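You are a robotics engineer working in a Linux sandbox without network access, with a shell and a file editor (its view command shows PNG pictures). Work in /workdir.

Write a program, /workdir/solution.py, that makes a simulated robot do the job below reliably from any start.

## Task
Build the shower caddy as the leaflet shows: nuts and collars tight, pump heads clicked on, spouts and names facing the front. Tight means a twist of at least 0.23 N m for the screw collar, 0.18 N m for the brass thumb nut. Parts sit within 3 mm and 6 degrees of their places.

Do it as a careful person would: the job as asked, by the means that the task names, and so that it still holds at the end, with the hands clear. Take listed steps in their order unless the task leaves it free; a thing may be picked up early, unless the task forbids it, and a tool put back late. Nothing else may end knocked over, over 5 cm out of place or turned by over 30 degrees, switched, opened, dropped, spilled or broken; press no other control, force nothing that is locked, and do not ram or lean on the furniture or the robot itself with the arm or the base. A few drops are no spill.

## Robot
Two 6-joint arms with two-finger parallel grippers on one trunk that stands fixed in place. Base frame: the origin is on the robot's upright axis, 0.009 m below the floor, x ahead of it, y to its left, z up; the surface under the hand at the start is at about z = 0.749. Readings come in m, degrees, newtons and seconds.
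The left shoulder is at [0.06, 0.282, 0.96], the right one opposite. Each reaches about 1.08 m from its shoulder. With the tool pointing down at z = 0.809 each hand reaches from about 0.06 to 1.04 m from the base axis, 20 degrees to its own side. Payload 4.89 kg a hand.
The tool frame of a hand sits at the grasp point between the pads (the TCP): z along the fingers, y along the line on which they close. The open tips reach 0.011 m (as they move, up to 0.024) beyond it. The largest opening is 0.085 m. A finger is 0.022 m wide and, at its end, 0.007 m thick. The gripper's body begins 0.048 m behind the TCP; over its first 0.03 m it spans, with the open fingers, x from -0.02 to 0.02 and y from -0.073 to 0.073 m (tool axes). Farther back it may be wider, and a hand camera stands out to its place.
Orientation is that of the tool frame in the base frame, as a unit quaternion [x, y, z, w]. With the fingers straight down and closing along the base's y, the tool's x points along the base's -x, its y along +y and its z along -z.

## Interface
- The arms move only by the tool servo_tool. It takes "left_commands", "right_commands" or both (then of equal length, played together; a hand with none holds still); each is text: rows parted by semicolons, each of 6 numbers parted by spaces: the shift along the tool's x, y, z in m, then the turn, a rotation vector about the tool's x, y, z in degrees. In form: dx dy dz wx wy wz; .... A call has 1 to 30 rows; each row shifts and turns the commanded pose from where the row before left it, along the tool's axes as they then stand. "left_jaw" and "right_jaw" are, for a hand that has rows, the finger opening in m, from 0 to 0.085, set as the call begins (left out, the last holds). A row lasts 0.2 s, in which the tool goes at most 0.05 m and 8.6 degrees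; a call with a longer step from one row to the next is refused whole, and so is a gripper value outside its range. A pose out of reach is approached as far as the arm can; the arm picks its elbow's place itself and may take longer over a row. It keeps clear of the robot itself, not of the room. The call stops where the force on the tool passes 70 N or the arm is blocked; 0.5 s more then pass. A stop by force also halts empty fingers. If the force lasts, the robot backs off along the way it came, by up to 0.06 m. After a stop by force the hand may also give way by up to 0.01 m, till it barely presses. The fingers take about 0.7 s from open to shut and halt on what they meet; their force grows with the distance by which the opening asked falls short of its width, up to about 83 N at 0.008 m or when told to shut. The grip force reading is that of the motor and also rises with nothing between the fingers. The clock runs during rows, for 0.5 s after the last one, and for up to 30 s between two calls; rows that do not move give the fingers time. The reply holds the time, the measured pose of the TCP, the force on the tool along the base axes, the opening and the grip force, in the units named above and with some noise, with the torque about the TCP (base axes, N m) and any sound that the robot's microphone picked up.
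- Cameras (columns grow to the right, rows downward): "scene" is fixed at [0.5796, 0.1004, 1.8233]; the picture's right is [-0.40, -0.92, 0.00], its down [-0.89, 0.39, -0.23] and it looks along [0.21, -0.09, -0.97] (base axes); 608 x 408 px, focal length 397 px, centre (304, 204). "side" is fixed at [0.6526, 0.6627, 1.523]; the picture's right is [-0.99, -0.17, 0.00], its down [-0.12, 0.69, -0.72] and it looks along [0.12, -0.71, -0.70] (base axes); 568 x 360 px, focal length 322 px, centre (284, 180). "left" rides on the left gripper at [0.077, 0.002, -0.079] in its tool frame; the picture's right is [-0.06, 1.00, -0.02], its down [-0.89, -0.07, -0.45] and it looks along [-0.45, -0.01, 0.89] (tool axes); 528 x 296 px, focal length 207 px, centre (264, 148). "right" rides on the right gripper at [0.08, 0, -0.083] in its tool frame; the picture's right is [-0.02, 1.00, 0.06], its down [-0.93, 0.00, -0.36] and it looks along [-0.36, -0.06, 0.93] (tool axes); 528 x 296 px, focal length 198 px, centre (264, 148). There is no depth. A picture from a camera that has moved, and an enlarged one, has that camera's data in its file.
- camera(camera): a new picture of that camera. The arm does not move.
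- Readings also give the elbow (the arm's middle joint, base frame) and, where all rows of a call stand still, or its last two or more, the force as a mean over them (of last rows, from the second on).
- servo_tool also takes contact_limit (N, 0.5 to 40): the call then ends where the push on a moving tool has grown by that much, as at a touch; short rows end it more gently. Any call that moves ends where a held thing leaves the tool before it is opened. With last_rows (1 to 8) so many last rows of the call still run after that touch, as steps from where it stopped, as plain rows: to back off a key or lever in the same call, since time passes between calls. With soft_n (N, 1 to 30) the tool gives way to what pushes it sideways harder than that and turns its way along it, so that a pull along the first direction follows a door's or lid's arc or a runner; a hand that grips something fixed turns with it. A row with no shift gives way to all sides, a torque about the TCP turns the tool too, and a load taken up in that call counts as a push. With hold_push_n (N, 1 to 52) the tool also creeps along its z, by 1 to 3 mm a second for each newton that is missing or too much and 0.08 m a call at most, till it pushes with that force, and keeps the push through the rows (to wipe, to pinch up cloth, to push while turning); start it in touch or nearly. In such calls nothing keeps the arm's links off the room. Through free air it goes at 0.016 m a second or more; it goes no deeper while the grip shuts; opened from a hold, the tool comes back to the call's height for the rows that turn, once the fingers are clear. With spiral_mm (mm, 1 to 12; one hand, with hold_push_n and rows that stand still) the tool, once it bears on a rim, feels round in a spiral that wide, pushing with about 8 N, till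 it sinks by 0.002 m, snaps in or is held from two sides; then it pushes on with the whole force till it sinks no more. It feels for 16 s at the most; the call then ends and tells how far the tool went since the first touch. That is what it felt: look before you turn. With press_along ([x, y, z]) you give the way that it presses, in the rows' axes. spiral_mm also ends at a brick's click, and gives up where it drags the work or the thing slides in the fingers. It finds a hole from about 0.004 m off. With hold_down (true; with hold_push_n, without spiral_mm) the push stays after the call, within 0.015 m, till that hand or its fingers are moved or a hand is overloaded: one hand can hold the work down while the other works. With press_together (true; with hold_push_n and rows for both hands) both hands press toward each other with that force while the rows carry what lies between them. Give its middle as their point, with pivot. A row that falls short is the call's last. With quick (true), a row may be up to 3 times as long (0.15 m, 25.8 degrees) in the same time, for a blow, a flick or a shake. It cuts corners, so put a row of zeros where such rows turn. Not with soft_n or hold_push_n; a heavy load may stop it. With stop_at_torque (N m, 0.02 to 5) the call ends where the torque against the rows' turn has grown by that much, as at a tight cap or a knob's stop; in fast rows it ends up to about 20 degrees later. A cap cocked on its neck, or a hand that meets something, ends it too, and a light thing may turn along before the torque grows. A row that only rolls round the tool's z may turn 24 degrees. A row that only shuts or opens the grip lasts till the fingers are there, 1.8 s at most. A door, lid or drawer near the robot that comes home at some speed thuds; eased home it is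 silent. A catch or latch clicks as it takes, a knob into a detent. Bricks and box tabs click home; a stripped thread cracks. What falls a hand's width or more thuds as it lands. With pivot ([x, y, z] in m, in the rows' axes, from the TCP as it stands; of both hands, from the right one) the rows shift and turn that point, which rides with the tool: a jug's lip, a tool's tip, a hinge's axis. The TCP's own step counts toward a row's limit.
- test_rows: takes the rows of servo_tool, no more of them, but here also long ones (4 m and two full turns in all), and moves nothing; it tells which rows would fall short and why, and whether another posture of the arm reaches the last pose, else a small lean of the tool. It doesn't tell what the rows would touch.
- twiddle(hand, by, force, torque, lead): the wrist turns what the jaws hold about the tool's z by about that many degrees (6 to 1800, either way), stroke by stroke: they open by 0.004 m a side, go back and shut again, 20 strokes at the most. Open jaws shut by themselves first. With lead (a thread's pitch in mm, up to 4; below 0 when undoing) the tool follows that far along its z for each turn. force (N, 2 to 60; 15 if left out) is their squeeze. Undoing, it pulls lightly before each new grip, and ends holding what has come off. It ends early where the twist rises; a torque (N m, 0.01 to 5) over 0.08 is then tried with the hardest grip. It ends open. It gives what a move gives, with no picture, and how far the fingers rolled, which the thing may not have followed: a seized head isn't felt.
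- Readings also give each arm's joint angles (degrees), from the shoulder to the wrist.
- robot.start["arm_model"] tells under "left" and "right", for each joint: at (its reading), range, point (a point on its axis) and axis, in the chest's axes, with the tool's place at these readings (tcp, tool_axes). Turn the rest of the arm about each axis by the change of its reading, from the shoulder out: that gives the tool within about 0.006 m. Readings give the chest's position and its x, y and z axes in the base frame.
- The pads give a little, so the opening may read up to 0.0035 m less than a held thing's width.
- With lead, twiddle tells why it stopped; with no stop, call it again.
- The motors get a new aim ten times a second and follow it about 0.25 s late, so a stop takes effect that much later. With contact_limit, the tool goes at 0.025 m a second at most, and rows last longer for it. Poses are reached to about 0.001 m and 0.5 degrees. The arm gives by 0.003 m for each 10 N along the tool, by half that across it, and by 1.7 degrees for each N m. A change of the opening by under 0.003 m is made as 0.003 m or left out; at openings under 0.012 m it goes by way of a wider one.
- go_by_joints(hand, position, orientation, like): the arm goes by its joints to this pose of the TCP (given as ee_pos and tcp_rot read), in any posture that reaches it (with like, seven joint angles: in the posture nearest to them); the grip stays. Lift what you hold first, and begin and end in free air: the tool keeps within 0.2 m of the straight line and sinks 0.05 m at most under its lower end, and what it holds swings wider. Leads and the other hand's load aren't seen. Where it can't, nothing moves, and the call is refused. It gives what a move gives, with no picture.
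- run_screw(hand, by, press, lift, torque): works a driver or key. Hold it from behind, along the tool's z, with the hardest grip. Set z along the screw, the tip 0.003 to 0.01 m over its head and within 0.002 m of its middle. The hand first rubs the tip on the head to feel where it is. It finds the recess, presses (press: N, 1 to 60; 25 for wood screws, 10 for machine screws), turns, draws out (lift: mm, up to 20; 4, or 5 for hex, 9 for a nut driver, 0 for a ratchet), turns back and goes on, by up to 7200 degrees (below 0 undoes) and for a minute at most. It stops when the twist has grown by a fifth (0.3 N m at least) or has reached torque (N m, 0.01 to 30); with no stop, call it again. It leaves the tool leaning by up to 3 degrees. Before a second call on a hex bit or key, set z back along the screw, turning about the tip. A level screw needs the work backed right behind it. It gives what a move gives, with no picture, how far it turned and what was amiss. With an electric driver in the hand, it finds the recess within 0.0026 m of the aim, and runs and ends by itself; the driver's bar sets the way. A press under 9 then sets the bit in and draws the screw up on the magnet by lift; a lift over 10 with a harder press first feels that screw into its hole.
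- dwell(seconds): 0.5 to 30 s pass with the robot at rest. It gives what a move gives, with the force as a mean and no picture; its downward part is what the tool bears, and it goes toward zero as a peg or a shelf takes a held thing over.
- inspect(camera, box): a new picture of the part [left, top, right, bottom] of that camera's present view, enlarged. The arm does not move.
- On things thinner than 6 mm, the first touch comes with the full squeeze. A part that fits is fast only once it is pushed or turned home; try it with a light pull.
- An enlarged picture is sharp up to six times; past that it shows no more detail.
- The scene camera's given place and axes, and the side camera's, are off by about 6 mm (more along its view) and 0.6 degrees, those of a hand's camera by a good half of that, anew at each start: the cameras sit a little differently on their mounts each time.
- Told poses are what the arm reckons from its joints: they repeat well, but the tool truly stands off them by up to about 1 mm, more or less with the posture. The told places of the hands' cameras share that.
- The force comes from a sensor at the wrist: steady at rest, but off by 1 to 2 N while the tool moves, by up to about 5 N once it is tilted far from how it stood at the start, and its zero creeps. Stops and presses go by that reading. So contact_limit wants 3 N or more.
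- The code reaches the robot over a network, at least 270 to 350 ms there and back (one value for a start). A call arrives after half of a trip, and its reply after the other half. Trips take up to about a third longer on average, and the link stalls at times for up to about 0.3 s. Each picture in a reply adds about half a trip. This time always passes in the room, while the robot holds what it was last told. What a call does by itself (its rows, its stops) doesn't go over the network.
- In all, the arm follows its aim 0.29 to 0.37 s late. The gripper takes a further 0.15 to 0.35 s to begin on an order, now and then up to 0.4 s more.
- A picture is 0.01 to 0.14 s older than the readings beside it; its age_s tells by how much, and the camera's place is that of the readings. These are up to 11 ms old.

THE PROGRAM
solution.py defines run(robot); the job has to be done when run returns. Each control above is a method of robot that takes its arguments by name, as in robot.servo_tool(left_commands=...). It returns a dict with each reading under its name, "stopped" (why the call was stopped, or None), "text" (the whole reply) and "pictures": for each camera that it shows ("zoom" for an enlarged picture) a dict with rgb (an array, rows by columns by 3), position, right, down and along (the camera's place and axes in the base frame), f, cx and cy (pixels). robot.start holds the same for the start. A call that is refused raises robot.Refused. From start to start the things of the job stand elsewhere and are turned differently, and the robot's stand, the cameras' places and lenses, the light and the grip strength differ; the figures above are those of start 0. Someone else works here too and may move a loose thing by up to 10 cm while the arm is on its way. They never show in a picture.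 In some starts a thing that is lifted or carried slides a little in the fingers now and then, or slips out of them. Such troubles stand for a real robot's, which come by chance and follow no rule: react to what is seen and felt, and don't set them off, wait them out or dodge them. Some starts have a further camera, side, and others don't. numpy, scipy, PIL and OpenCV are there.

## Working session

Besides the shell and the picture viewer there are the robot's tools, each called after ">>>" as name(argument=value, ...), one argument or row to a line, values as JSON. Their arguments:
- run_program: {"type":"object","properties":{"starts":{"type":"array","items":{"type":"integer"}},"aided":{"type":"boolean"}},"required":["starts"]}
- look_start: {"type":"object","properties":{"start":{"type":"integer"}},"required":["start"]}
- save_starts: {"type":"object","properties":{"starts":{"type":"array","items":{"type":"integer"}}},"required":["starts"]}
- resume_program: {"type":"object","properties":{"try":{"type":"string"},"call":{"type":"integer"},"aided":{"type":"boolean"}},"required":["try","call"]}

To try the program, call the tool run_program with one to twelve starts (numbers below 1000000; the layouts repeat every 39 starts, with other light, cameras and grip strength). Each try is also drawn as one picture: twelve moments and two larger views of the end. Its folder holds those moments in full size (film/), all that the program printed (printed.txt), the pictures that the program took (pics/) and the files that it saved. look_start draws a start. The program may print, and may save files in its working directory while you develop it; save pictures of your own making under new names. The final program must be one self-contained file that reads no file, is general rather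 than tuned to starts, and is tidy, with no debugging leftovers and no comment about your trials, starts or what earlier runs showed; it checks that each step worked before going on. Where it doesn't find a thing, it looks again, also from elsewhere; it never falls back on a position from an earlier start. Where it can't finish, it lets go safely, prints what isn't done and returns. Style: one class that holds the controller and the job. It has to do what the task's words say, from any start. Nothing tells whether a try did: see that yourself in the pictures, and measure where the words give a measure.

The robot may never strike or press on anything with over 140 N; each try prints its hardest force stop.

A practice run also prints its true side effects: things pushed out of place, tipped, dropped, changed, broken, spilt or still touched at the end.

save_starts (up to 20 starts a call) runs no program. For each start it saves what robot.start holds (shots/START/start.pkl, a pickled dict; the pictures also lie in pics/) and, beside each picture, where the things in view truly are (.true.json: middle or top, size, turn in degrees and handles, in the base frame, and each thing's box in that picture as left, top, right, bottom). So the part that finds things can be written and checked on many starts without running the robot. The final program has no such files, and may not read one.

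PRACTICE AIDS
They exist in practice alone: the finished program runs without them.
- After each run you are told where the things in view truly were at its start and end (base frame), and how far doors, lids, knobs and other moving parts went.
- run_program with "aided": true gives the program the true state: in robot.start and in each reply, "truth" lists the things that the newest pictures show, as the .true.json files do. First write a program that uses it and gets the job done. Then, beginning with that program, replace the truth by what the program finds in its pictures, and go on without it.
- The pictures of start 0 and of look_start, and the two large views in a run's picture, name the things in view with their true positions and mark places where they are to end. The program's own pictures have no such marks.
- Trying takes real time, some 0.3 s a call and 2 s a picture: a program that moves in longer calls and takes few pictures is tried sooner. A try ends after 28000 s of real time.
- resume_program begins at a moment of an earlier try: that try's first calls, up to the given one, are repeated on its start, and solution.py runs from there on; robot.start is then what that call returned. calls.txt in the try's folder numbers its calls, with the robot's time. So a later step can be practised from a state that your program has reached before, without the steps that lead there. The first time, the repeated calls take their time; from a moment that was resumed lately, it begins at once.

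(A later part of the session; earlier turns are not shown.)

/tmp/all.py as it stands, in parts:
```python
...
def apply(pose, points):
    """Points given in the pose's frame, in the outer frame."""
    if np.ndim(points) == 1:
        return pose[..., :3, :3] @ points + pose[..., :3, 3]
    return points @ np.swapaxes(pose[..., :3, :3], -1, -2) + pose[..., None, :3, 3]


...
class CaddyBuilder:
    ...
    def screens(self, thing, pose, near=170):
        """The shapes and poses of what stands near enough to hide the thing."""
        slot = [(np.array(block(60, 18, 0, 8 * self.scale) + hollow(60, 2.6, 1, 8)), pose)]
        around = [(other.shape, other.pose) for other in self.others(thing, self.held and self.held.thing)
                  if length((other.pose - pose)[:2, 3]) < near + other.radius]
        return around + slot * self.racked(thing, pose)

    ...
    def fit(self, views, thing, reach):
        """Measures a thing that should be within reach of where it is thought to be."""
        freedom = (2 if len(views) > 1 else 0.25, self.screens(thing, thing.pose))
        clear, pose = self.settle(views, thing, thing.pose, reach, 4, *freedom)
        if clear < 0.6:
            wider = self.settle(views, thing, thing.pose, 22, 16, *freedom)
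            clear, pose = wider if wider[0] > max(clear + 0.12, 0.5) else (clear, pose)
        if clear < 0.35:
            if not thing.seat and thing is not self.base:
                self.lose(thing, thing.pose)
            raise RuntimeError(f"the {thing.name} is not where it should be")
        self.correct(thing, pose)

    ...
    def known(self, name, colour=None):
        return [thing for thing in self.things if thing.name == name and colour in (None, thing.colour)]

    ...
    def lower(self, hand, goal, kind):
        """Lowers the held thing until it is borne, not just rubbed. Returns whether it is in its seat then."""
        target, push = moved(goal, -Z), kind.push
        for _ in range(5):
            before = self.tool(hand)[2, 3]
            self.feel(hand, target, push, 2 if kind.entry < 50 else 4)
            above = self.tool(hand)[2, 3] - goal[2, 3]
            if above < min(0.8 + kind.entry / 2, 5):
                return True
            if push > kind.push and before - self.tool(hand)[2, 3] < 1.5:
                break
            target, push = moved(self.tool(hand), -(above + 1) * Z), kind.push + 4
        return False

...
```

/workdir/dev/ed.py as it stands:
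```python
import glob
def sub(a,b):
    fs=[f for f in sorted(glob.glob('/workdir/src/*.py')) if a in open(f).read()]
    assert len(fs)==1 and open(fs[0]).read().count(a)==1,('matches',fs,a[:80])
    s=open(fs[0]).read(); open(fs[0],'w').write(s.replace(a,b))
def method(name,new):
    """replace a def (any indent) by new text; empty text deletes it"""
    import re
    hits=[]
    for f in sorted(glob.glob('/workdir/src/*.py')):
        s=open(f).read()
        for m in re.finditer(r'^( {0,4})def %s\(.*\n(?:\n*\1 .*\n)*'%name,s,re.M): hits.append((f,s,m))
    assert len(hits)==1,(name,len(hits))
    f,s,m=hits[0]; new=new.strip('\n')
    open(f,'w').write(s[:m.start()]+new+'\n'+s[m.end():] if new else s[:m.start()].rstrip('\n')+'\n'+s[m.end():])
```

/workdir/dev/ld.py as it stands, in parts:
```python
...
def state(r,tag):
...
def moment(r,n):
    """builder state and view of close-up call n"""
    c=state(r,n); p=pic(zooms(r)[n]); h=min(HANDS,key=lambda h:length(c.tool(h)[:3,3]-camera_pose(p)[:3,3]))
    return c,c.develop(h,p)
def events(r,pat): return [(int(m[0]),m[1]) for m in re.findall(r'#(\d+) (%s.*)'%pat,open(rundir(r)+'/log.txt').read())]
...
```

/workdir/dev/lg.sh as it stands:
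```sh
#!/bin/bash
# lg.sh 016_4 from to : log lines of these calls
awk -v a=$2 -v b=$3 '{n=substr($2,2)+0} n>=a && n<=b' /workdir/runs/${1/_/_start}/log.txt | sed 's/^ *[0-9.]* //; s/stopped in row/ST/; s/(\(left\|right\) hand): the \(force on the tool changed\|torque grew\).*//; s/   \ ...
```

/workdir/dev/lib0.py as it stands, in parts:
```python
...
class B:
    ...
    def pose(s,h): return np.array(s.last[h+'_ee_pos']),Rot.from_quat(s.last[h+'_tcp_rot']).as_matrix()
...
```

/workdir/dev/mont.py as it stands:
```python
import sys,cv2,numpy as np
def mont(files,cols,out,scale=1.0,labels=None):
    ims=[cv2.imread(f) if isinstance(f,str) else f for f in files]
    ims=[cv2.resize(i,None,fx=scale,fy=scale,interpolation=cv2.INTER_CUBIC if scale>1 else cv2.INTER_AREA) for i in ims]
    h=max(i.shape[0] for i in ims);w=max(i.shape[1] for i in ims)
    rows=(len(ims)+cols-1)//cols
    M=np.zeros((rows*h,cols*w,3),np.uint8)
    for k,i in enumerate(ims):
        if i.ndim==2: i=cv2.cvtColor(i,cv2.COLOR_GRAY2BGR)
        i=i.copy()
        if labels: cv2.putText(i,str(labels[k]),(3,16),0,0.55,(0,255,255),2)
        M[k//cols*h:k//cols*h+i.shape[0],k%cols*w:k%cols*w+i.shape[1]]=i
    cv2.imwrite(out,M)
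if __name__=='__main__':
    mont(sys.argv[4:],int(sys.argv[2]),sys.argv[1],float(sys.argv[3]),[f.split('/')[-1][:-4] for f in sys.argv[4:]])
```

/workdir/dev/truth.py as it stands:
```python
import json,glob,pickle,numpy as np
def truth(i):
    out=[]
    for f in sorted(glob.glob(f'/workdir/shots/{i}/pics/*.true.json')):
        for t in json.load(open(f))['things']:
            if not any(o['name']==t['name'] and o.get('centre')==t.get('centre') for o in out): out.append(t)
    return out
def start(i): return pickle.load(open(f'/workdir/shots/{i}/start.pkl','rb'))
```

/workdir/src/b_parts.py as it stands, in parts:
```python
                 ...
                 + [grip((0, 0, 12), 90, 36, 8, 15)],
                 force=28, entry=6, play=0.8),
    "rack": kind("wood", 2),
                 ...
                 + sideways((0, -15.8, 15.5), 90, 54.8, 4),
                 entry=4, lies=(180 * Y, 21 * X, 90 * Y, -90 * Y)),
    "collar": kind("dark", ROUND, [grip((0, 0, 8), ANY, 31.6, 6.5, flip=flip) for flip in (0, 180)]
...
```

```bash
cd /workdir/dev && for r in 028_69 028_18 028_48 028_24 028_6 028_72 028_19 028_25; do echo $r; grep -n -E "fit tray|SEEK tray|askew|grip tray|fit base" ../runs/${r/_/_start}/log.txt | head -7 | cut -c1-170; done
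```

```text
028_69
8:  58.2 #35 fit base light 0.79 [ 928.2 -140.4  730.6] h-108.8 t0.0 moved [-0.6 -0.2  1.6] [ 0.   0.  -0.1] [34, 35]
24:  98.0 #49 fit tray light 0.95 [671.8 -62.1 726.5] h84.6 t0.0 moved [ 2.2  2.  -2.6] [-0.  -0.  -0.1] [49, 47]
31: 110.3 #56 grip tray 0.86 foot [-0.6  0.7 -0.2] [-0.  -1.2  0. ]
32: 110.3 #56 fit base light 0.81 [ 909.  -122.1  731.5] h-104.0 t0.0 moved [-0.  -0.7  0.9] [-0.   0.   0.1] [56, 54]
40: 120.4 #63 fit tray light 0.88 [ 883.8 -121.1  739.7] h-103.1 t0.1 moved [-0.2 -5.2  2. ] [-0.  -0.   0.9] [61, 63]
41: 120.4 #63 !!! insert RuntimeError('the tray sits askew')
54: 168.3 #101 fit tray light 0.92 [ 882.7 -120.3  741.2] h-103.9 t2.6 moved [-0.8  1.   1.5] [-1.5  2.1 -0.8] [101, 99]
028_18
10:  55.8 #36 fit base light 0.81 [875.5 130.9 743.4] h96.6 t0.0 moved [-0.7  0.2 -0.3] [0. 0. 0.] [36, 34]
30:  97.2 #52 fit tray light 0.94 [623.5  -8.9 743.2] h87.9 t0.0 moved [-0.4  0.1 -0.7] [-0.  -0.   0.1] [52, 50]
37: 109.1 #59 grip tray 0.93 foot [ 0.4 -0.  -0.1] [0.  0.3 0.1]
38: 109.1 #59 fit base light 0.84 [843.8  78.5 743.9] h-83.5 t0.0 moved [ 0.3 -0.4  0.2] [-0.  -0.  -0.2] [59, 57]
46: 118.9 #66 fit tray light 0.91 [820.6  76.  750.2] h-83.6 t0.0 moved [-0.1  0.2  0.8] [ 0.  -0.  -0.1] [64, 66]
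59: 140.8 #77 fit base light 0.85 [843.3  78.3 744.2] h-83.4 t0.0 moved [-0.4 -0.2  0.4] [-0.   0.   0.1] [77, 75]
80: 170.2 #95 fit base light 0.82 [843.4  78.4 744.2] h-83.5 t0.0 moved [ 0.1  0.2 -0.1] [ 0.  -0.  -0.1] [95, 93]
028_48
8:  56.7 #35 fit base light 0.83 [915.8 -26.1 734.5] h-87.0 t0.0 moved [-0.1 -0.3  0.7] [-0.   0.   0.2] [34, 35]
24:  97.8 #49 fit tray light 0.95 [645.  -82.9 735.2] h98.1 t0.0 moved [-0.1 -0.7  1.3] [-0.  0.  0.] [49, 47]
31: 109.3 #56 grip tray 0.88 foot [-0.2  0.2  0.1] [0.  0.1 0. ]
32: 109.3 #56 fit base light 0.83 [868.3 -41.1 734.7] h-94.3 t0.0 moved [-0.8 -0.9  0.1] [-0.   0.   0.1] [56, 54]
40: 119.5 #63 fit tray light 0.90 [843.3 -39.7 742. ] h-94.6 t0.0 moved [-0.  -0.5  1.4] [-0.   0.  -0.3] [61, 63]
54: 149.7 #75 fit base light 0.82 [869.1 -40.  735. ] h-94.5 t0.0 moved [0.7 1.  0.3] [-0.   0.  -0.2] [75, 73]
75: 180.8 #93 fit base light 0.73 [869.3 -39.9 734.6] h-94.5 t0.0 moved [ 0.3  0.2 -0.4] [-0.   0.  -0.1] [93, 91]
028_24
11:  62.3 #36 fit tray light 0.90 [685.4  24.4 743.4] h93.4 t0.0 moved [-0.  -1.4  1.6] [-0.  -0.  -0.1] [36, 34]
18:  73.9 #43 grip tray 0.83 foot [0.2 0.2 0.1] [0.  0.4 0. ]
19:  73.9 #43 fit base light 0.79 [903.4 -27.1 742.7] h-78.9 t0.0 moved [0.  0.2 1.4] [-0.   0.   0.1] [43, 41]
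42:  98.7 #59 fit tray light 0.84 [877.6 -33.2 749.3] h-78.9 t0.1 moved [-0.7 -1.2  0.4] [-0.  0. -0.] [57, 59]
56: 127.9 #71 fit base light 0.77 [902.9 -26.  743.9] h-79.0 t0.1 moved [-0.5  1.1  1.2] [ 0.   0.  -0.1] [71, 69]
77: 159.2 #89 fit base light 0.64 [903.  -25.8 744. ] h-79.0 t0.1 moved [0.1 0.2 0.1] [-0.  0. -0.] [89, 87]
120: 266.4 #152 fit base light 0.57 [902.  -26.7 743.7] h-79.2 t0.0 moved [-0.1  0.8 -0. ] [0. 0. 0.] [152]
028_6
8:  55.9 #35 fit base light 0.80 [907.9 -37.7 743.4] h-89.6 t0.0 moved [0.3 0.  0.3] [-0.   0.   0.1] [34, 35]
24:  97.8 #49 fit tray light 0.91 [667.6  -3.9 742.7] h107.0 t0.0 moved [-0.7  0.3 -0.5] [-0.  -0.   0.2] [49, 47]
31: 109.9 #56 grip tray 0.77 foot [ 0.2  0.3 -0. ] [-0.   0.2  0. ]
32: 109.9 #56 fit base light 0.76 [876.3 -40.7 744.4] h-89.9 t0.0 moved [-0.7 -0.9  0.9] [-0.  0.  0.] [56, 54]
40: 120.1 #63 fit tray light 0.84 [851.1 -41.3 750.5] h-89.8 t0.0 moved [-0.5 -0.5  0.2] [-0.  -0.   0.1] [61, 63]
54: 149.4 #75 fit base light 0.77 [876.3 -39.7 745. ] h-89.9 t0.0 moved [-0.   1.   0.6] [0. 0. 0.] [75, 73]
75: 180.6 #93 fit base light 0.68 [876.9 -39.6 744.4] h-90.2 t0.0 moved [ 0.6  0.1 -0.6] [ 0.  -0.  -0.3] [93, 91]
028_72
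25:  85.3 #48 fit base light 0.80 [951.9  -8.1 735.5] h-97.3 t0.0 moved [-0.4  0.8  0.2] [-0.  -0.  -0.1] [47, 48]
41: 131.0 #62 fit tray light 0.91 [741.3 -67.3 734.2] h100.8 t0.1 moved [ 0.6 -0.2 -1.1] [-0.  -0.   0.1] [62, 60]
48: 144.0 #69 grip tray 0.87 foot [ 0.1 -0.3 -0. ] [0.  0.4 0.4]
49: 144.0 #69 fit base light 0.82 [719.2 180.3 735.1] h-89.5 t0.0 moved [ 0.3  0.3 -0.3] [-0.  -0.  -0.1] [69, 67]
57: 154.2 #76 fit tray light 0.88 [695.8 179.8 739.9] h-89.3 t0.0 moved [ 0.2 -0.3 -0.8] [-0.   0.   0.2] [74, 76]
70: 175.2 #87 fit base light 0.72 [718.8 180.4 735.4] h-89.4 t0.0 moved [-0.4  0.1  0.3] [-0.   0.   0.1] [87, 85]
91: 206.6 #105 fit base light 0.79 [718.9 180.  735. ] h-89.5 t0.0 moved [ 0.1 -0.4 -0.3] [ 0. -0. -0.] [105, 103]
028_19
11:  60.8 #36 fit tray light 0.90 [638.8 -14.4 750.3] h88.7 t0.0 moved [ 1.  -0.   0.2] [-0. -0.  0.] [36, 34]
18:  72.7 #43 grip tray 0.84 foot [ 0.1 -0.4  0. ] [ 0.   0.3 -0.1]
19:  72.7 #43 fit base light 0.75 [873.1  24.1 749.1] h-89.2 t0.0 moved [ 1.8 -0.5 -0.6] [-0.  -0.  -0.3] [43, 41]
39:  94.7 #57 fit tray light 0.82 [847.8  21.5 756.5] h-88.8 t0.0 moved [ 1.6 -2.3  1. ] [-0.  -0.   0.4] [55, 57]
52: 118.1 #68 fit base light 0.77 [872.2  24.4 750.6] h-89.0 t0.0 moved [-0.9  0.3  1.5] [-0.   0.   0.2] [68, 66]
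73: 148.2 #86 fit base light 0.68 [871.7  24.4 750.6] h-88.9 t0.0 moved [-0.5  0.   0. ] [0.  0.  0.2] [86, 84]
93: 178.0 #102 fit base light 0.64 [871.8  24.8 750.6] h-88.9 t0.0 moved [ 0.2  0.3 -0. ] [ 0.  0. -0.] [102]
028_25
11:  58.1 #36 fit tray light 0.92 [700.  104.6 731.9] h96.5 t0.0 moved [ 0.8 -1.3  0.5] [-0.  -0.   0.1] [36, 34]
17:  69.6 #41 grip tray 0.85 foot [-0.1  0.1 -0. ] [-0.   0.  -0.3]
25:  82.7 #48 fit base light 0.80 [957.1 160.3 731.1] h-92.2 t0.1 moved [ 0.3 -0.6 -0.1] [-0.1  0.  -0.1] [47, 48]
42: 131.5 #63 fit tray light 0.95 [ 815.9 -407.5  733.1] h-0.3 t0.0 moved [-0.1  0.5  2. ] [ 0.   0.  -0.3] [63, 61]
49: 145.5 #70 grip tray 0.83 foot [0.3 0.2 0.1] [-0.   0.4 -0.1]
50: 145.5 #70 fit base light 0.80 [693.8 139.4 731.9] h-82.0 t0.0 moved [ 0.9 -0.8  0.8] [-0.   0.   0.1] [70, 68]
93: 187.3 #98 fit tray light 0.87 [670.  136.5 738.2] h-82.1 t0.0 moved [-0.6  0.3  0.7] [-0.  -0.  -0.1] [96, 98]
```

```bash
cd /workdir/dev && cat harness.py | cut -c1-220; cat ov.sh
```

```text
# ======================= dev harness
import time as _t, pickle as _p, os as _os, traceback as _tb
np.set_printoptions(precision=1, suppress=True, linewidth=200)
_log = open('log.txt', 'w', buffering=1); _S = Record(n=0, c=None, k=0, t0=_t.time()); _os.makedirs('ov', exist_ok=True)
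def _say(*a): print('%6.1f #%d' % (_S.c.reading['time_s'], _S.n), *a, file=_log)
def _P(p): return '%s h%.1f t%.1f' % (p[:3, 3], heading(p), np.degrees(np.arccos(min(1, p[2, 2]))))
class _R:
    def __init__(s, r): s.r = r; s.start = r.start; s.Refused = r.Refused
    def __getattr__(s, name):
        def f(**k):
            r = getattr(s.r, name)(**k); _S.n += 1
            if name == 'servo_tool':
                h = 'left' if 'left_commands' in k else 'right'
                ex = [l.replace("; the commanded pose now lies on the row's line, as far along as the tool got", '')[:170] for l in r['text'].split('\n') if not l.startswith(('left_', 'right_', 'chest', 'time_s', 'left j
                print('%6.1f #%d   .' % (r['time_s'], _S.n), h[0], k[h + '_commands'].count(';') + 1, *[a[:5] + '=%.3g' % v for a, v in k.items() if not isinstance(v, (str, list))], 1000 * np.array(r[h + '_ee_pos']), 'F'
            elif 'truth' in r: _S.truth = r['truth']
            return r
        return f
def _draw(view, items, tag):
    im = cv2.resize((255 * view.light[..., ::-1] ** .42).clip(0, 255).astype('u1'), None, fx=1.5, fy=1.5, interpolation=cv2.INTER_CUBIC) if not hasattr(view, 'im') else view.im
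    for (shape, pose, others), c in items:
        for u in project(view, apply(pose, seen_edges(view, shape, pose, view.blockers + others, 6)[:, :3])): cv2.circle(im, tuple(np.round(((u + .5) * 1.5 - .5) * 16).astype(int)), 14, c, -1, cv2.LINE_AA, 4)
    cv2.putText(im, '%d %s' % (view.n, tag), (4, 42 if hasattr(view, 'im') else 20), 0, .7, (0, 255, 255), 2); view.im = im
    cv2.imwrite('ov/%04d.jpg' % view.n, im)
def _wrap(name, before=None, after=None):
    f = getattr(CaddyBuilder, name)
    def g(s, *a, **k):
        m = before(s, *a, **k) if before else None; r = None
        try: r = f(s, *a, **k); return r
        except Exception as e:
            if not hasattr(e, 'told'): e.told = 1; _say('!!!', name, repr(e)[:200])
            raise
        finally:
            if after: after(s, m, r, *a, **k)
    setattr(CaddyBuilder, name, g)
_refine = refine
def refine(*a, **k):
    r = _refine(*a, **k); _S.clear = r[0]; return r
def _dump(s, tag): _p.dump({k: v for k, v in vars(s).items() if k not in ('robot', 'grasps', 'lens', 'reading') and (k != 'floor' or tag == 'first')} | ({'lens': s.lens} if tag == 'first' else {}) | {'reading': {k: v for
def _fit(s, m, r, views, thing, *a, **k):
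    mid = Z * 115 * s.scale if thing.name == 'pump' else thing.middle
    _say('fit', thing.name, thing.colour, '%.2f' % _S.clear, _P(thing.pose), 'moved', apply(thing.pose - m, mid), turn_between(m, thing.pose), [v.n for v in views])
    for view in views: _draw(view, [((thing.shape, thing.pose, s.screens(thing, thing.pose)), (0, 0, 255))], '%s %.2f' % (thing.name, _S.clear))
_wrap('fit', lambda s, v, t, *a, **k: t.pose, _fit)
def _cg(s, m, r, view, *a):
    if not s.held: return
    t = s.held.thing; _say('grip', t.name, '%.2f' % _S.clear, 'foot', (s.held.offset - m)[:3, 3], turn_between(m, s.held.offset)); _draw(view, [((t.shape, s.in_hand(), []), (0, 255, 0))], 'held %.2f' % _S.clear)
_wrap('check_grip', lambda s, *a: s.held.offset, _cg)
_wrap('close_up', None, lambda s, *a, **k: _dump(s, '%04d' % _S.n)); _wrap('develop', None, lambda s, m, r, *a: setattr(r, 'n', _S.n))
_wrap('reach_for', lambda s, t, p: _say('HOVER', t.name, t.colour, _P(t.pose), p.hand, 'tilt', p.pick.tilt, 'closing', p.pick.closing, p.place.closing, 'at', p.pick.point, 'cost %.0f' % p.cost))
_wrap('install', lambda s, st: _say('== STEP', st.name, st.colour, st.place, 'real %.0f cpu %.0f' % (_t.time() - _S.t0, _t.process_time())))
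def _fl(s, *a):
    _say('LOOK s=%.4f z=%.1f' % (s.scale, s.table), 'missing', [(t.name, t.colour) for g in s.missing() for t in g]); _dump(s, 'first' if not _S.k else 'look%04d' % _S.n); _S.k += 1
_wrap('first_look', None, _fl); _wrap('review', lambda s, *a: _dump(s, 'pre%04d' % _S.n), _fl)
_wrap('base_move', None, lambda s, m, r: _say('BASE', _P(s.base.pose), '->', r and (_P(r.caddy.pose), [t.name for t in r.in_the_way], [(p.hand, p.pick.tilt) for p in r.plans], r.lift)))
_wrap('stroke_plan', None, lambda s, m, r, t: r and _say('SCREW', r[0], 'tilt', r[1].tilt, 'arc', 10 * len(r[2]) - 10))
_wrap('feel', None, lambda s, m, r, h, goal, *a, **k: _say('feel', r, (s.tool(h) - goal)[:3, 3]))
_wrap('seek', None, lambda s, m, r, seat: s.held and _say('SEEK', r, (s.in_hand() - seat)[:3, 3], turn_between(seat, s.in_hand())))
_wrap('peer_at', None, lambda s, m, r, *a: setattr(_S, 'views', r))
def _ex(s, m, r, t, rough, w):
    if not r: return
    if r[0]: r[0].ex = 1
    _say('EXAM', t.name, _P(rough), '->', r[0] and '%s %.2f %s' % (r[0].name, r[1].clear, _P(r[1].pose)), [v.n for v in _S.views])
    for v in _S.views: _draw(v, [((r[0].shape, r[1].pose, []), (0, 0, 255)) if r[0] else ((t.shape, rough, []), (255, 0, 255))], 'exam ' + t.name)
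_wrap('examine', None, _ex)
_travel = CaddyBuilder.travel; _S.rng = None
def _tr(s, hand, goal, jaw=None):
    D = globals().get('DROP', [])
    if s.held and s.held.thing.name in D and not hasattr(s.held.thing, 'ex') and not s.held.thing.astray:
        D.remove(s.held.thing.name); _S.rng = _S.rng or np.random.default_rng(int(s.table * 1000)); way = s.path(hand, goal, s.gap(hand))
        k = min(int(_S.rng.integers(3, 11)), max(len(way) - 3, 1)); s.lead(hand, way[:k]); _say('DROP', s.held.thing.name, _P(s.in_hand()))
        s.lead(hand, way[k:k + 4] or way[-1:], jaw=s.gap(hand) + 9); s.dropped()
    _travel(s, hand, goal, jaw)
CaddyBuilder.travel = _tr
_wrap('stopover', None, lambda s, m, r, *a: r and _say('STOP', _P(r[0])))
_wrap('lettered', None, lambda s, m, r, v, t: _say('NAME', t.colour, turn_between(t.pose, r)))
_wrap('twist', None, lambda s, m, r, h: _S.tw.append(r)); _S.tw = []
_wrap('tighten', lambda s, *a: _S.tw.clear(), lambda s, m, r, h, *a: _say('TIGHT', r, 'grip %.0f' % s.reading[h + '_gripper_force'], *_S.tw))
_wrap('find_caddy', lambda s, *a: s.base.pose, lambda s, m, r, *a: _say('FOLLOW', (s.base.pose - m)[:3, 3], turn_between(m, s.base.pose)))
CaddyBuilder.TRIES = 4
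for _n in ('take', 'insert', 'screw', 'click_on', 'bring_base', 'put_down', 'build'): _wrap(_n)
def run(robot):
    c = _S.c = CaddyBuilder(_R(robot))
    if 'STEPS' in globals(): c.steps = [c.steps[i] for i in STEPS]
    if globals().get('LAX'):
        CaddyBuilder.screw = lambda s, t: setattr(t, 'fast', True); ps = c.persist
        def lax(s, a, *k):
            r = ps(a, *k)
            if k and not r: _say('!!! GAVE UP', k[0].name); k[0].done = True; c.persist(c.free_hands); [setattr(x, 'done', True) for x in c.steps if k[0].name in ('bottle', 'pump') and x.name in ('pump', 'collar', 'head'
            return r
        CaddyBuilder.persist = lax
    try: c.build()
    except Exception: print('\n'.join(l[:110] for l in _tb.format_exc().split('\n') if '^^' not in l and '~~' not in l)[-700:]); return
    _say('END real %.0f cpu %.0f' % (_t.time() - _S.t0, _t.process_time())); _dump(c, 'end')
def resumed(robot, run, tag):
    """builder with the pickled state of an earlier run"""
    d = '/workdir/runs/' + run.replace('_', '_start') + '/ov/'; r = _R(robot); now = robot.start
    r.start = _p.load(open('/workdir/shots/%d/start.pkl' % (int(run.split('_')[1]) % 39), 'rb')); c = _S.c = CaddyBuilder(r)
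    vars(c).update(_p.load(open(d + 'first.pkl', 'rb'))); vars(c).update(_p.load(open(d + ('%04d' % tag if isinstance(tag, int) else tag) + '.pkl', 'rb'))); c.note(now); _S.k = 0
    for t in c.things: vars(t).update({k: v for k, v in vars(c.new_thing(t.name, t.colour)).items() if k not in ('pose', 'seat', 'checked', 'fast', 'astray') or not hasattr(t, k)})
    _dump(c, 'first'); return c
#!/bin/bash
# ov.sh cols scale run:n,n,n run:n ...
c=$1; s=$2; shift 2; fs=()
for a in "$@"; do r=${a%%:*}; IFS=, read -ra ns <<< "${a##*:}"; for n in "${ns[@]}"; do fs+=(/workdir/runs/${r/_/_start}/ov/$(printf %04d $n).jpg); done; done
rm -f /workdir/view/a.png; python3 /workdir/dev/mont.py /workdir/view/a.png $c $s "${fs[@]}"
```

```bash
cd /workdir/dev && ./ov.sh 2 0.8 028_69:47,49,61,63
```

```text
(no output)
```

View /workdir/view/a.png

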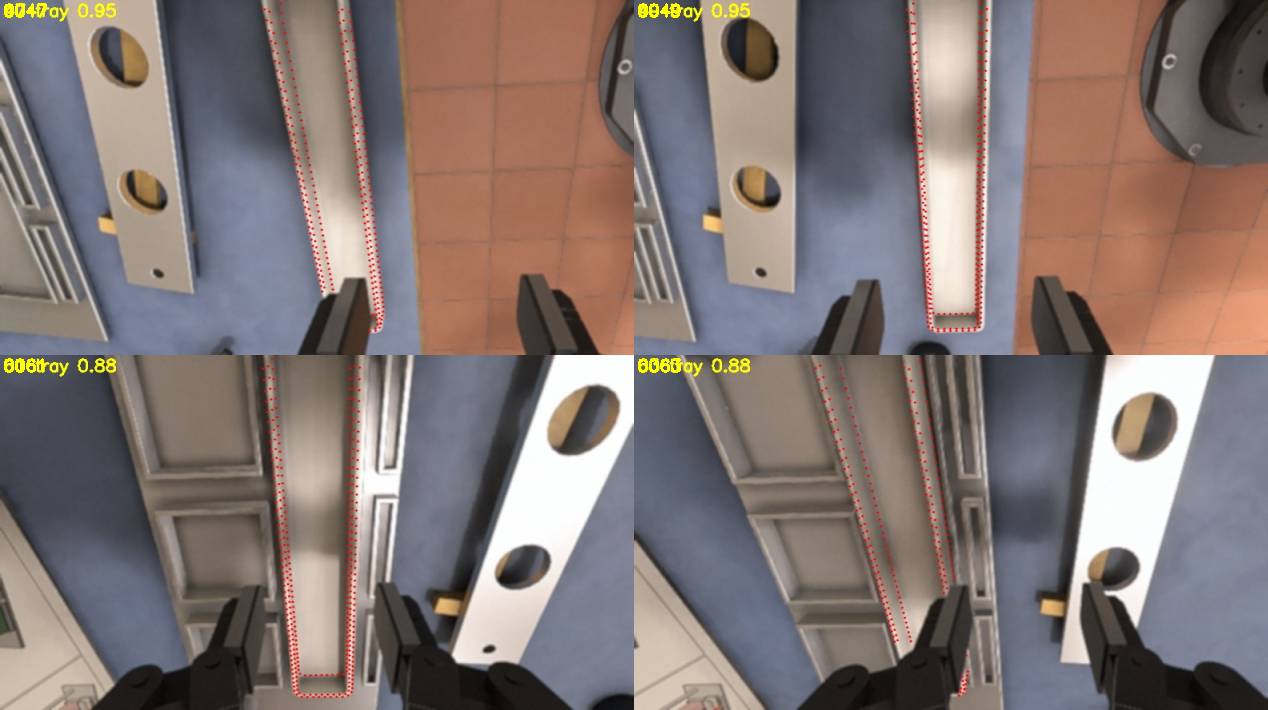

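```bash
cd /workdir/dev && cat > t10.py <<'EOF'
import re,glob
for f in sorted(glob.glob('/workdir/runs/02[1-9]_*/log.txt')+glob.glob('/workdir/runs/019_*/log.txt')):
    L=open(f).read().split('\n'); on=False; o=[]
    for l in L:
        if 'grip tray' in l: on=True
        if on and 'feel' in l: o.append(re.sub(r'.*feel (.).*?\[.* (\S+)\s*\]',r'\1\2',l))
        if on and 'SEEK' in l: o.append(l.split('SEEK')[1])
        if on and 'fit tray' in l: o.append('FIT'+l.split('moved')[1].split(']')[0]); on=False
        if 'STEP' in l: on=False
    if o: print(f.split('/')[-2].replace('start',''),' '.join(o)[:260])
EOF
python3 t10.py; ls ../runs/028_start69; cat sum.py | head -40
```

```text
019_11 F2.  True [ 0.2 -0.2  1. ] [ 0.2 -0.1 -0.1] FIT [ 1.  -1.1 -0.8
019_12 T1.8  True [ 0.6 -0.2  0.8] [ 0.2  0.  -0. ] FIT [0.3 0.5 0. 
019_13 F1.5  True [0.9 0.7 0.5] [ 0.2  0.3 -0.2] FIT [ 0.6 -0.1 -0.3
019_14 F1.7  True [ 0.1 -0.1  0.7] [0.  0.1 0.1] FIT [0.3 1.6 0.5
021_21 F1.3 F0.8 F-0.2 F0.5 F0.3 F0.5 T10.2 T2.2  True [-0.2  0.1  1.2] [0.  0.1 0. ] FIT [-0.2 -0.2  0.6
021_23 F0.5  True [-0.2 -0.1 -0.5] [-0.1 -0.1  0.1] FIT [-0.  -0.6  0.4
021_25 T2.9 T1.5  True [-0.2 -0.2  0.5] [-0.   0.1 -0.1] FIT [ 1.5 -0.5 -0.2
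021_33 T1.4  True [ 0.2 -0.   0.4] [ 0.   0.1 -0.1] FIT [0.2 0.7 0.9
023_15 T1.3  True [ 0.  -0.6  0.3] [-0.3 -0.3  0.1] FIT [-0.3 -0.7  0.6
023_16 F0.5  True [ 0.2  0.1 -0.5] [ 0.1 -0.2 -0. ] FIT [-0.7  1.1 -0.4
023_17 F1.7  True [0.5 0.  0.7] [-0.  -0.2  0.1] FIT [ 0.4 -0.1  0.3
023_19 T1.6  True [ 0.4 -0.4  0.6] [-0.2 -0.2  0.2] FIT [-0.  -0.   0.7
025_24 T5.1 F1.2  True [-0.4 -0.5  0.2] [-0.2  0.3 -0. ] FIT [-0.3 -0.5  0.1
025_29 T1.8  True [0.3 0.4 0.8] [ 0.2  0.1 -0.1] FIT [ 0.4 -0.   0.3
025_36 T1.3  True [0.8 0.2 0.3] [-0.1 -0.3  0.1] FIT [0.3 0.4 0.8
025_47 F1.  True [-0.7  0.   0. ] [ 0.  -0.1 -0.1] FIT [ 0.5 -0.6  0.3
025_49 T1.7  True [ 0.5 -0.4  0.7] [ 0.  -0.2  0. ] FIT [ 2.3 -0.5  0.1
025_69 F0.4  True [ 0.5  0.4 -0.6] [ 0.4  0.  -0.1] FIT [ 0.1 -1.3  0.6
028_18 F1.3  True [0.5 0.2 0.3] [ 0.2 -0.2 -0.2] FIT [-0.1  0.2  0.8
028_19 T8.7 T8.6 T9.9 T9.9 T8.2 F3.7  True [-0.3  0.1  2.7] [-0.2 -0.1  0.4] FIT [ 1.6 -2.3  1. 
028_24 T7.1 T5.9 T6.4 T5.1 T6. T5.9 T3.2  True [-0.4 -2.   2.2] [-0.7 -0.  -0. ] FIT [-0.7 -1.2  0.4
028_25 T2.1 T5.2 T5.2 T5.6 T5.6 T5.1 T5.1 T5.4 T5.3 T5.5 T5.5 T5.3 T5.2 T5.4 T5.4 T4.5  True [-0.6 -1.1  3.5] [-0.1  0.  -0.1] FIT [-0.6  0.3  0.7
028_48 T2.7  True [ 0.4 -0.4  1.7] [-0.  -0.1 -0.3] FIT [-0.  -0.5  1.4
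028_6 F1.1  True [-0.5 -0.5  0.1] [0.  0.  0.1] FIT [-0.5 -0.5  0.2
028_69 F0.9  True [-0.4 -0.3 -0.1] [-0.2 -0.1 -0. ] FIT [-0.2 -5.2  2.  F2.5  True [0.3 0.2 1.5] [ 0.  -0.4  0. ] FIT [-0.4 -0.4  0.8
028_72 T1.  True [ 0.1 -0.5  0. ] [-0.1  0.2  0.1] FIT [ 0.2 -0.3 -0.8
calls.txt
film
film.png
log.txt
ov
pics
printed.txt
solution.py
# one line per step of a run's log:  python3 dev/sum.py 016
import sys,re,glob
for d in sorted(glob.glob('/workdir/runs/%s*'%sys.argv[1].replace('_','_start')),key=lambda d:int(d.split('start')[-1])):
    t=open(d+'/log.txt').read(); out=[]
    for i,p in enumerate(re.split(r'(?m)^(?=.*== STEP)',t)):
        m=re.search(r'STEP (\w+)',p); n=m[1][:3] if m else 'pre'
        hv=''.join(h[0]+x for h,x in re.findall(r'HOVER.* (left|right) tilt (\S+)',p))
        pk=[len(re.findall(r'   \. . 2 \[',a))+1 for a in re.findall(r'(?s) grip ((?:(?! grip ).)*?)SEEK',p)]
        sc=re.search(r'SCREW (.)\S+ tilt (\S+) arc (\d+)',p)
        out.append(n+':'+hv+(' p'+'+'.join(map(str,pk)) if pk and pk!=[1] else '')+(' ~%s%s/%sx%d'%(*sc.groups(),p.count('quick=')+1) if sc else '')+''.join(' [#%s %s]'%(a,re.sub(r"RuntimeError\(.|stopped in row \d+ |; the comm.*|.\)$",'',b)[:60]) for a,b in re.findall(r'#(\d+) !!! \w+ (.*)',p)))
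    print(d.split('start')[-1],'|',', '.join(out),'|',t.strip().split('\n')[-1][:40].strip())
```

```bash
cd /workdir/dev && ./lg.sh 028_25 70 98 150; ./lg.sh 028_19 43 57 150;  ./ov.sh 2 0.8 028_25:68,70,96,98
```

```text
#70 grip tray 0.83 foot [0.3 0.2 0.1] [-0. 0.4 -0.1]
#70 fit base light 0.80 [693.8 139.4 731.9] h-82.0 t0.0 moved [0.9 -0.8 0.8] [-0. 0. 0.1] [70, 68]
#71 r 1 [670.2 136.7 781.6] F [-0.3 0.1 0.1] T -0.01 -0.05 0.03 gap 33.2 32 e57 s-65
#72 r 5 conta=4 [670.9 135.8 777.5] F [-0.1 0.5 0.3] T -0.08 -0.02 0.01 gap 33.2 32 e58 s-65 ST 5 
#72 feel True [0.1 -0.8 5.2]
#73 r 3 conta=8 [670.8 135.9 777.5] F [-0.2 -1.2 2.1] T 0.07 0.03 0.05 gap 33.2 32 e58 s-65 ST 3 
#73 feel True [-0.1 0.1 5.2]
#74 r 2 [671. 137.4 779.8] F [-0.5 0.2 0.5] T 0.06 -0.01 -0.01 gap 33.2 32 e57 s-65
#75 r 4 conta=4 [670.7 137.5 777.9] F [-0.7 -0.1 2.2] T -0.18 -0.03 -0.04 gap 33.2 32 e57 s-65 ST 4 
#75 feel True [-0.4 0.3 5.6]
#76 r 3 conta=8 [670.7 137.4 777.9] F [-0.3 0. 0.8] T 0.0 -0.06 0.01 gap 33.2 32 e57 s-65 ST 3 
#76 feel True [0. -0.1 5.6]
#77 r 2 [671.4 136.8 779.6] F [-1.8 0. 0.3] T -0.04 -0.02 0.01 gap 33.2 32 e57 s-65
#78 r 4 conta=4 [671.5 136. 777.4] F [-0.2 0. 0.1] T -0.01 -0.01 0.0 gap 33.2 32 e57 s-65 ST 3 
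#78 feel True [-0.3 -0.6 5.1]
#79 r 3 conta=8 [671.4 136. 777.4] F [0.1 0.2 -0.1] T -0.04 0.02 0.02 gap 33.2 32 e57 s-65 ST 3 
#79 feel True [-0.1 0. 5.1]
#80 r 2 [670.8 137.1 779.4] F [-0.3 0.1 0.3] T -0.03 -0.05 0.01 gap 33.2 32 e58 s-65
#81 r 4 conta=4 [670.3 136.4 777.7] F [0.5 -0.2 0.6] T -0.02 0.01 -0.02 gap 33.2 32 e58 s-65 ST 4 
#81 feel True [0.4 -0.2 5.4]
#82 r 3 conta=8 [670.3 136.4 777.6] F [0.3 -0.1 0.8] T 0.01 0.0 0.0 gap 33.2 32 e58 s-65 ST 3 
#82 feel True [0. 0. 5.3]
#83 r 2 [671.3 137.7 779.6] F [-2.7 -1.1 -0.1] T -0.04 0.03 0.0 gap 33.2 32 e56 s-65
#84 r 4 conta=4 [671.2 137. 777.8] F [-0.8 0. 0.4] T -0.11 -0.1 0.07 gap 33.2 32 e57 s-65 ST 3 
#84 feel True [-0.6 0.1 5.5]
#85 r 3 conta=8 [671.2 136.9 777.8] F [-1.5 -1.4 1.8] T 0.1 -0.06 0.05 gap 33.2 32 e57 s-65 ST 3 
#85 feel True [0. -0.1 5.5]
#86 r 2 [670.5 136.3 779.9] F [-0.1 0.2 0.2] T -0.03 -0.03 0.01 gap 33.2 32 e57 s-65
#87 r 4 conta=4 [670.4 136.7 777.6] F [-0.5 -1. 1.4] T 0.02 -0.07 0.0 gap 33.2 32 e58 s-65 ST 4 
#87 feel True [0.9 0.1 5.3]
#88 r 3 conta=8 [670.6 136.4 777.5] F [-0.3 0.4 1. ] T -0.08 -0.08 0.02 gap 33.2 32 e57 s-65 ST 3 
#88 feel True [0.2 -0.3 5.2]
#89 r 2 [669.7 137.4 779.6] F [2.9 -0.3 0.3] T 0.0 -0.08 0.02 gap 33.2 32 e58 s-65
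#90 r 4 conta=4 [669.7 137.2 777.7] F [0.4 -0.4 1.6] T 0.12 -0.03 -0.01 gap 33.2 32 e58 s-65 ST 4 
#90 feel True [0.2 0.3 5.4]
#91 r 3 conta=8 [669.7 137.2 777.7] F [0.7 0.4 1.2] T 0.11 -0.02 0.08 gap 33.2 32 e58 s-65 ST 3 
#91 feel True [0. 0. 5.4]
#92 r 2 [669.7 135.9 779.6] F [2.7 1.4 0. ] T 0.03 -0.1 0.01 gap 33.2 32 e58 s-65
#93 r 4 conta=4 [670.2 135.5 776.8] F [1.1 0.7 -0.1] T -0.09 -0.13 0.02 gap 33.2 31 e58 s-65 ST 4 
#93 feel True [0.3 -0.1 4.5]
#93 SEEK True [-0.6 -1.1 3.5] [-0.1 0. -0.1]
#94 r 1 right=0.0422 [668.5 135.6 776.8] F [-0.1 0.1 0.9] T -0.01 -0.02 0.02 gap 42.4 0 e58 s-65
#95 r 3 [668.8 135.7 817. ] F [-0.6 -0.3 0.1] T 0.05 -0.09 0.01 gap 42.4 0 e56 s-65
#97 r 4 [609.7 126.5 816.9] F [0.2 0.1 0.3] T 0.01 0.03 0.03 gap 42.4 0 e70 s-64
#98 fit tray light 0.87 [670. 136.5 738.2] h-82.1 t0.0 moved [-0.6 0.3 0.7] [-0. -0. -0.1] [96, 98]
#98 == STEP bottle green [-70. 28. 6.] real 232 cpu 29
#98 HOVER bottle green [864.2 542.7 731. ] h40.7 t0.1 left tilt 0 closing 90 180 at [0. 0. 105.3] cost 0
#43 grip tray 0.84 foot [0.1 -0.4 0. ] [0. 0.3 -0.1]
#43 fit base light 0.75 [873.1 24.1 749.1] h-89.2 t0.0 moved [1.8 -0.5 -0.6] [-0. -0. -0.3] [43, 41]
#44 l 1 [846.7 23. 802.1] F [0.4 0.4 -0.3] T -0.07 0.05 0.01 gap 38.8 42 e37 s-71
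#45 l 6 conta=4 [846.4 22.9 800.6] F [-0.1 0.1 0.9] T 0.05 0.04 0.04 gap 38.8 42 e38 s-71 ST 4 
#45 feel True [-0.1 -0.5 8.7]
#46 l 5 conta=8 [846. 23.2 800.5] F [-0.7 0.7 2. ] T 0.06 0.11 0.09 gap 38.8 42 e37 s-71 ST 5 
#46 feel True [-0.4 0.3 8.6]
#47 l 2 [847.1 24.1 802.2] F [0.5 -0.2 -0.6] T 0.02 0.08 -0.02 gap 38.8 42 e37 s-72
#48 l 6 conta=4 [847.9 23.1 801.8] F [0.5 -0.2 0.3] T -0.01 0.02 -0.01 gap 38.8 42 e36 s-72 ST 4 
#48 feel True [1. -0.7 9.9]
#49 l 5 conta=8 [848.3 22.8 801.8] F [-0.3 -0.2 0.6] T -0.11 0.01 -0.04 gap 38.8 41 e37 s-72 ST 5 
#49 feel True [0.4 -0.3 9.9]
#50 l 2 [846.3 24.4 803.2] F [0.6 -0.5 -0.8] T 0.07 0.07 -0.01 gap 38.8 42 e38 s-72
#51 l 6 conta=4 [846.1 24.2 800.1] F [0.3 -0.5 -0.5] T 0.06 0.03 0.0 gap 38.8 41 e38 s-71 ST 4 
#51 feel True [-0.8 0.4 8.2]
#52 l 5 conta=8 [846.2 23.6 795.6] F [-3.4 -1.2 5.6] T 0.04 0.07 0.35 gap 38.8 42 e38 s-71
#52 feel False [0.1 -0.6 3.7]
#52 SEEK True [-0.3 0.1 2.7] [-0.2 -0.1 0.4]
#53 l 1 left_=0.0478 [846.2 23.7 795.6] F [0.4 -0.4 0.5] T 0.04 0.04 0.01 gap 47.6 0 e38 s-71
#54 l 3 [846.2 23.7 832.3] F [0.8 -0.2 -0.3] T 0.03 0.11 0.0 gap 47.6 0 e36 s-72
#56 l 4 [785.7 23.1 831.7] F [0.3 -0.3 0.3] T 0.06 0.04 -0.03 gap 47.6 0 e55 s-70
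#57 fit tray light 0.82 [847.8 21.5 756.5] h-88.8 t0.0 moved [1.6 -2.3 1. ] [-0. -0. 0.4] [55, 57]
#57 == STEP bottle green [-70. 28. 6.] real 160 cpu 29
#57 HOVER bottle green [930.6 511.2 749.8] h12.4 t0.0 left tilt -10 closing 90 180 at [0. 0. 121.3] cost 7
```

View /workdir/view/a.png

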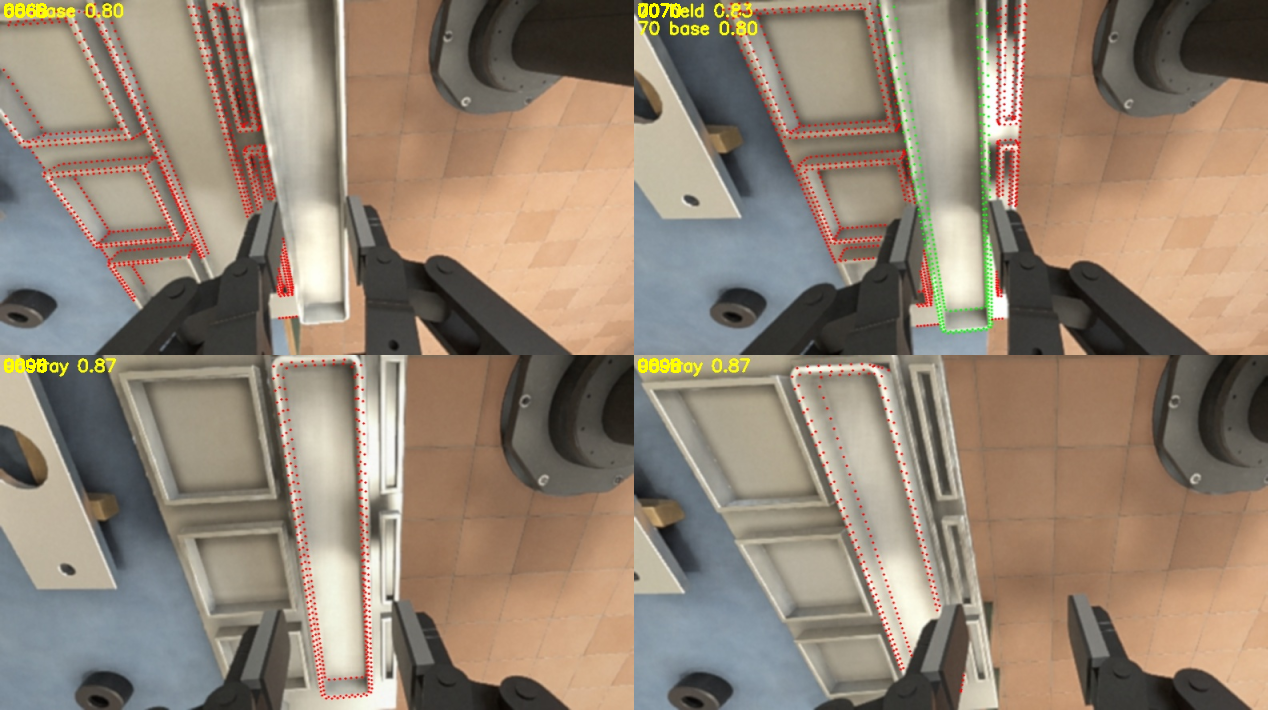

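```bash
cd /workdir/dev && cat > p19.py <<'EOF'
from ed import *
method('kind','''
def kind(colour, sides, grips=(), force=60, entry=0, seated=5, play=0.55, push=4, stands=(0,), lies=()):
    """sides: in how many turns it looks the same; entry: how far above its seat it meets its guide; seated: below
    what height it is in; play: its clearance; stands: heights at which it may stand; lies: turns that it may fall in."""
    return Record(colour=colour, sides=sides, grips=grips, force=force, entry=entry, seated=seated, play=play,
                  push=push, stands=stands, lies=lies)
''')
sub("force=28, entry=6, play=0.8)","force=28, entry=6, seated=2.8, play=0.8)")
sub("entry=4, lies=(180 * Y","entry=4, seated=2.8, lies=(180 * Y")
sub("if above < min(0.8 + kind.entry / 2, 5):","if above < kind.seated:")
sub("""        freedom = (2 if len(views) > 1 else 0.25, self.screens(thing, thing.pose))
""","""        depth = 0.1 if thing.name == "tray" and not thing.astray else 2 if len(views) > 1 else 0.25
        freedom = (depth, self.screens(thing, thing.pose))
""")
EOF
python3 p19.py; cat > t11.py <<'EOF'
from ld import *
import multiprocessing as mp
def go(r):
    o=[]
    for n,e in events(r,'fit tray'):
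        ns=eval(e[e.rindex('['):]); c=state(r,max(ns)); vs=[moment(r,k)[1] for k in ns]; t=c.known('tray')[0]; P=t.pose
        c.fit(vs,t,5 if t.seat else 14); o.append('%s old%s new%s z%.1f'%('S' if t.seat else 'H',e.split('moved')[1].split(']')[0],np.round(apply(t.pose-P,t.middle),1),t.pose[2,3]-c.table))
    return r+' '+' | '.join(o)
for x in mp.Pool(2).imap(go,'028_69 028_18 028_48 028_24 028_6 028_72 028_19 028_25'.split()): print(x)
EOF
python3 t11.py
```

```text
028_69 H old [ 2.2  2.  -2.6 new[ 0.6 -0.6  0. ] z0.2 | S old [-0.2 -5.2  2.  new[ 0.7 -4.5  0. ] z8.7 | H old [-0.8  1.   1.5 new[-0.8  1.   1.5] z12.2 | H old [-0.1 -0.2  0.5 new[-0.1 -0.2  0.5] z15.4 | S old [-0.4 -0.4  0.8 new[-0.1 -0.   0. ] z8.4
028_18 H old [-0.4  0.1 -0.7 new[-0.4  0.4 -0. ] z0.2 | S old [-0.1  0.2  0.8 new[ 0.2 -0.1  0. ] z5.7
028_48 H old [-0.1 -0.7  1.3 new[ 0.  -0.3  0. ] z0.1 | S old [-0.  -0.5  1.4 new[0.4 0.1 0. ] z6.9
028_24 H old [-0.  -1.4  1.6 new[ 0.2 -0.8  0. ] z0.5 | S old [-0.7 -1.2  0.4 new[-0.6 -1.2  0. ] z7.6
028_6 H old [-0.7  0.3 -0.5 new[-0.7  0.1 -0. ] z0.1 | S old [-0.5 -0.5  0.2 new[-0.5 -0.5  0. ] z7.2
028_72 H old [ 0.6 -0.2 -1.1 new[ 0.4  0.2 -0. ] z0.0 | S old [ 0.2 -0.3 -0.8 new[ 0.4  0.1 -0. ] z5.5
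028_19 H old [ 1.  -0.   0.2 new[ 1.1 -0.1  0. ] z0.4 | S old [ 1.6 -2.3  1.  new[ 1.9 -3.5  0. ] z5.8
028_25 H old [ 0.8 -1.3  0.5 new[ 0.8 -1.1  0. ] z0.3 | H old [-0.1  0.5  2.  new[0.5 0.9 0. ] z0.0 | S old [-0.6  0.3  0.7 new[-0.5  0.6  0. ] z6.4
```

```bash
cd /workdir/dev && cat truth.py; ls ../shots | tr '\n' ' '; python3 -c "
from truth import *
print(str(truth(19))[:900])"
```

```text
import json,glob,pickle,numpy as np
def truth(i):
    out=[]
    for f in sorted(glob.glob(f'/workdir/shots/{i}/pics/*.true.json')):
        for t in json.load(open(f))['things']:
            if not any(o['name']==t['name'] and o.get('centre')==t.get('centre') for o in out): out.append(t)
    return out
def start(i): return pickle.load(open(f'/workdir/shots/{i}/start.pkl','rb'))
0 1 10 100 101 102 103 104 105 106 107 108 109 11 110 111 112 113 114 115 116 117 118 119 12 120 121 122 123 124 125 126 127 128 129 13 130 131 132 133 134 135 136 137 138 139 14 15 16 17 18 19 2 20 21 22 23 24 25 26 27 28 29 3 30 31 32 33 34 35 36 37 38 39 4 5 6 7 8 9 [{'name': 'caddy base', 'centre': [0.872, 0.025, 0.82], 'size': [0.305, 0.142, 0.14], 'yaw': -89.0, 'tilt': 0, 'foot_top_z': [0.75, 0.89], 'box': [135, 182, 251, 253]}, {'name': 'green caddy bottle', 'centre': [0.931, 0.511, 0.816], 'size': [0.052, 0.052, 0.132], 'yaw': 13.0, 'tilt': 0, 'foot_top_z': [0.75, 0.882]}, {'name': 'dip tube pump', 'centre': [0.862, -0.208, 0.836], 'size': [0.025, 0.025, 0.151], 'yaw': 78.0, 'tilt': 0, 'foot_top_z': [0.761, 0.911], 'box': [75, 203, 113, 247]}, {'name': 'green name plate', 'centre': [0.732, -0.156, 0.771], 'size': [0.056, 0.004, 0.03], 'yaw': 80.0, 'tilt': 0, 'foot_top_z': [0.756, 0.786], 'box': [96, 164, 126, 173]}, {'name': 'orange caddy bottle', 'centre': [0.85, 0.3, 0.816], 'size': [0.052, 0.052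, 0.132], 'yaw': -176.0, 'tilt': 0, 'foot_top_z': [0.75, 0.882], 'box': [283, 188, 308, 239]}, {'name': 'dip tube pump', 'centre': [0.845, -0.265, 0.
```

>>> save_starts(
  starts=[47,48,49,69,72],
)

```text
shots/47: start.pkl, pics/000_scene.true.json, pics/000_right.true.json, pics/000_left.true.json, pics/000_side.true.json
shots/48: start.pkl, pics/000_scene.true.json, pics/000_right.true.json, pics/000_left.true.json, pics/000_side.true.json
shots/49: start.pkl, pics/000_scene.true.json, pics/000_right.true.json, pics/000_left.true.json, pics/000_side.true.json
shots/69: start.pkl, pics/000_scene.true.json, pics/000_right.true.json, pics/000_left.true.json, pics/000_side.true.json
shots/72: start.pkl, pics/000_scene.true.json, pics/000_right.true.json, pics/000_left.true.json, pics/000_side.true.json
```

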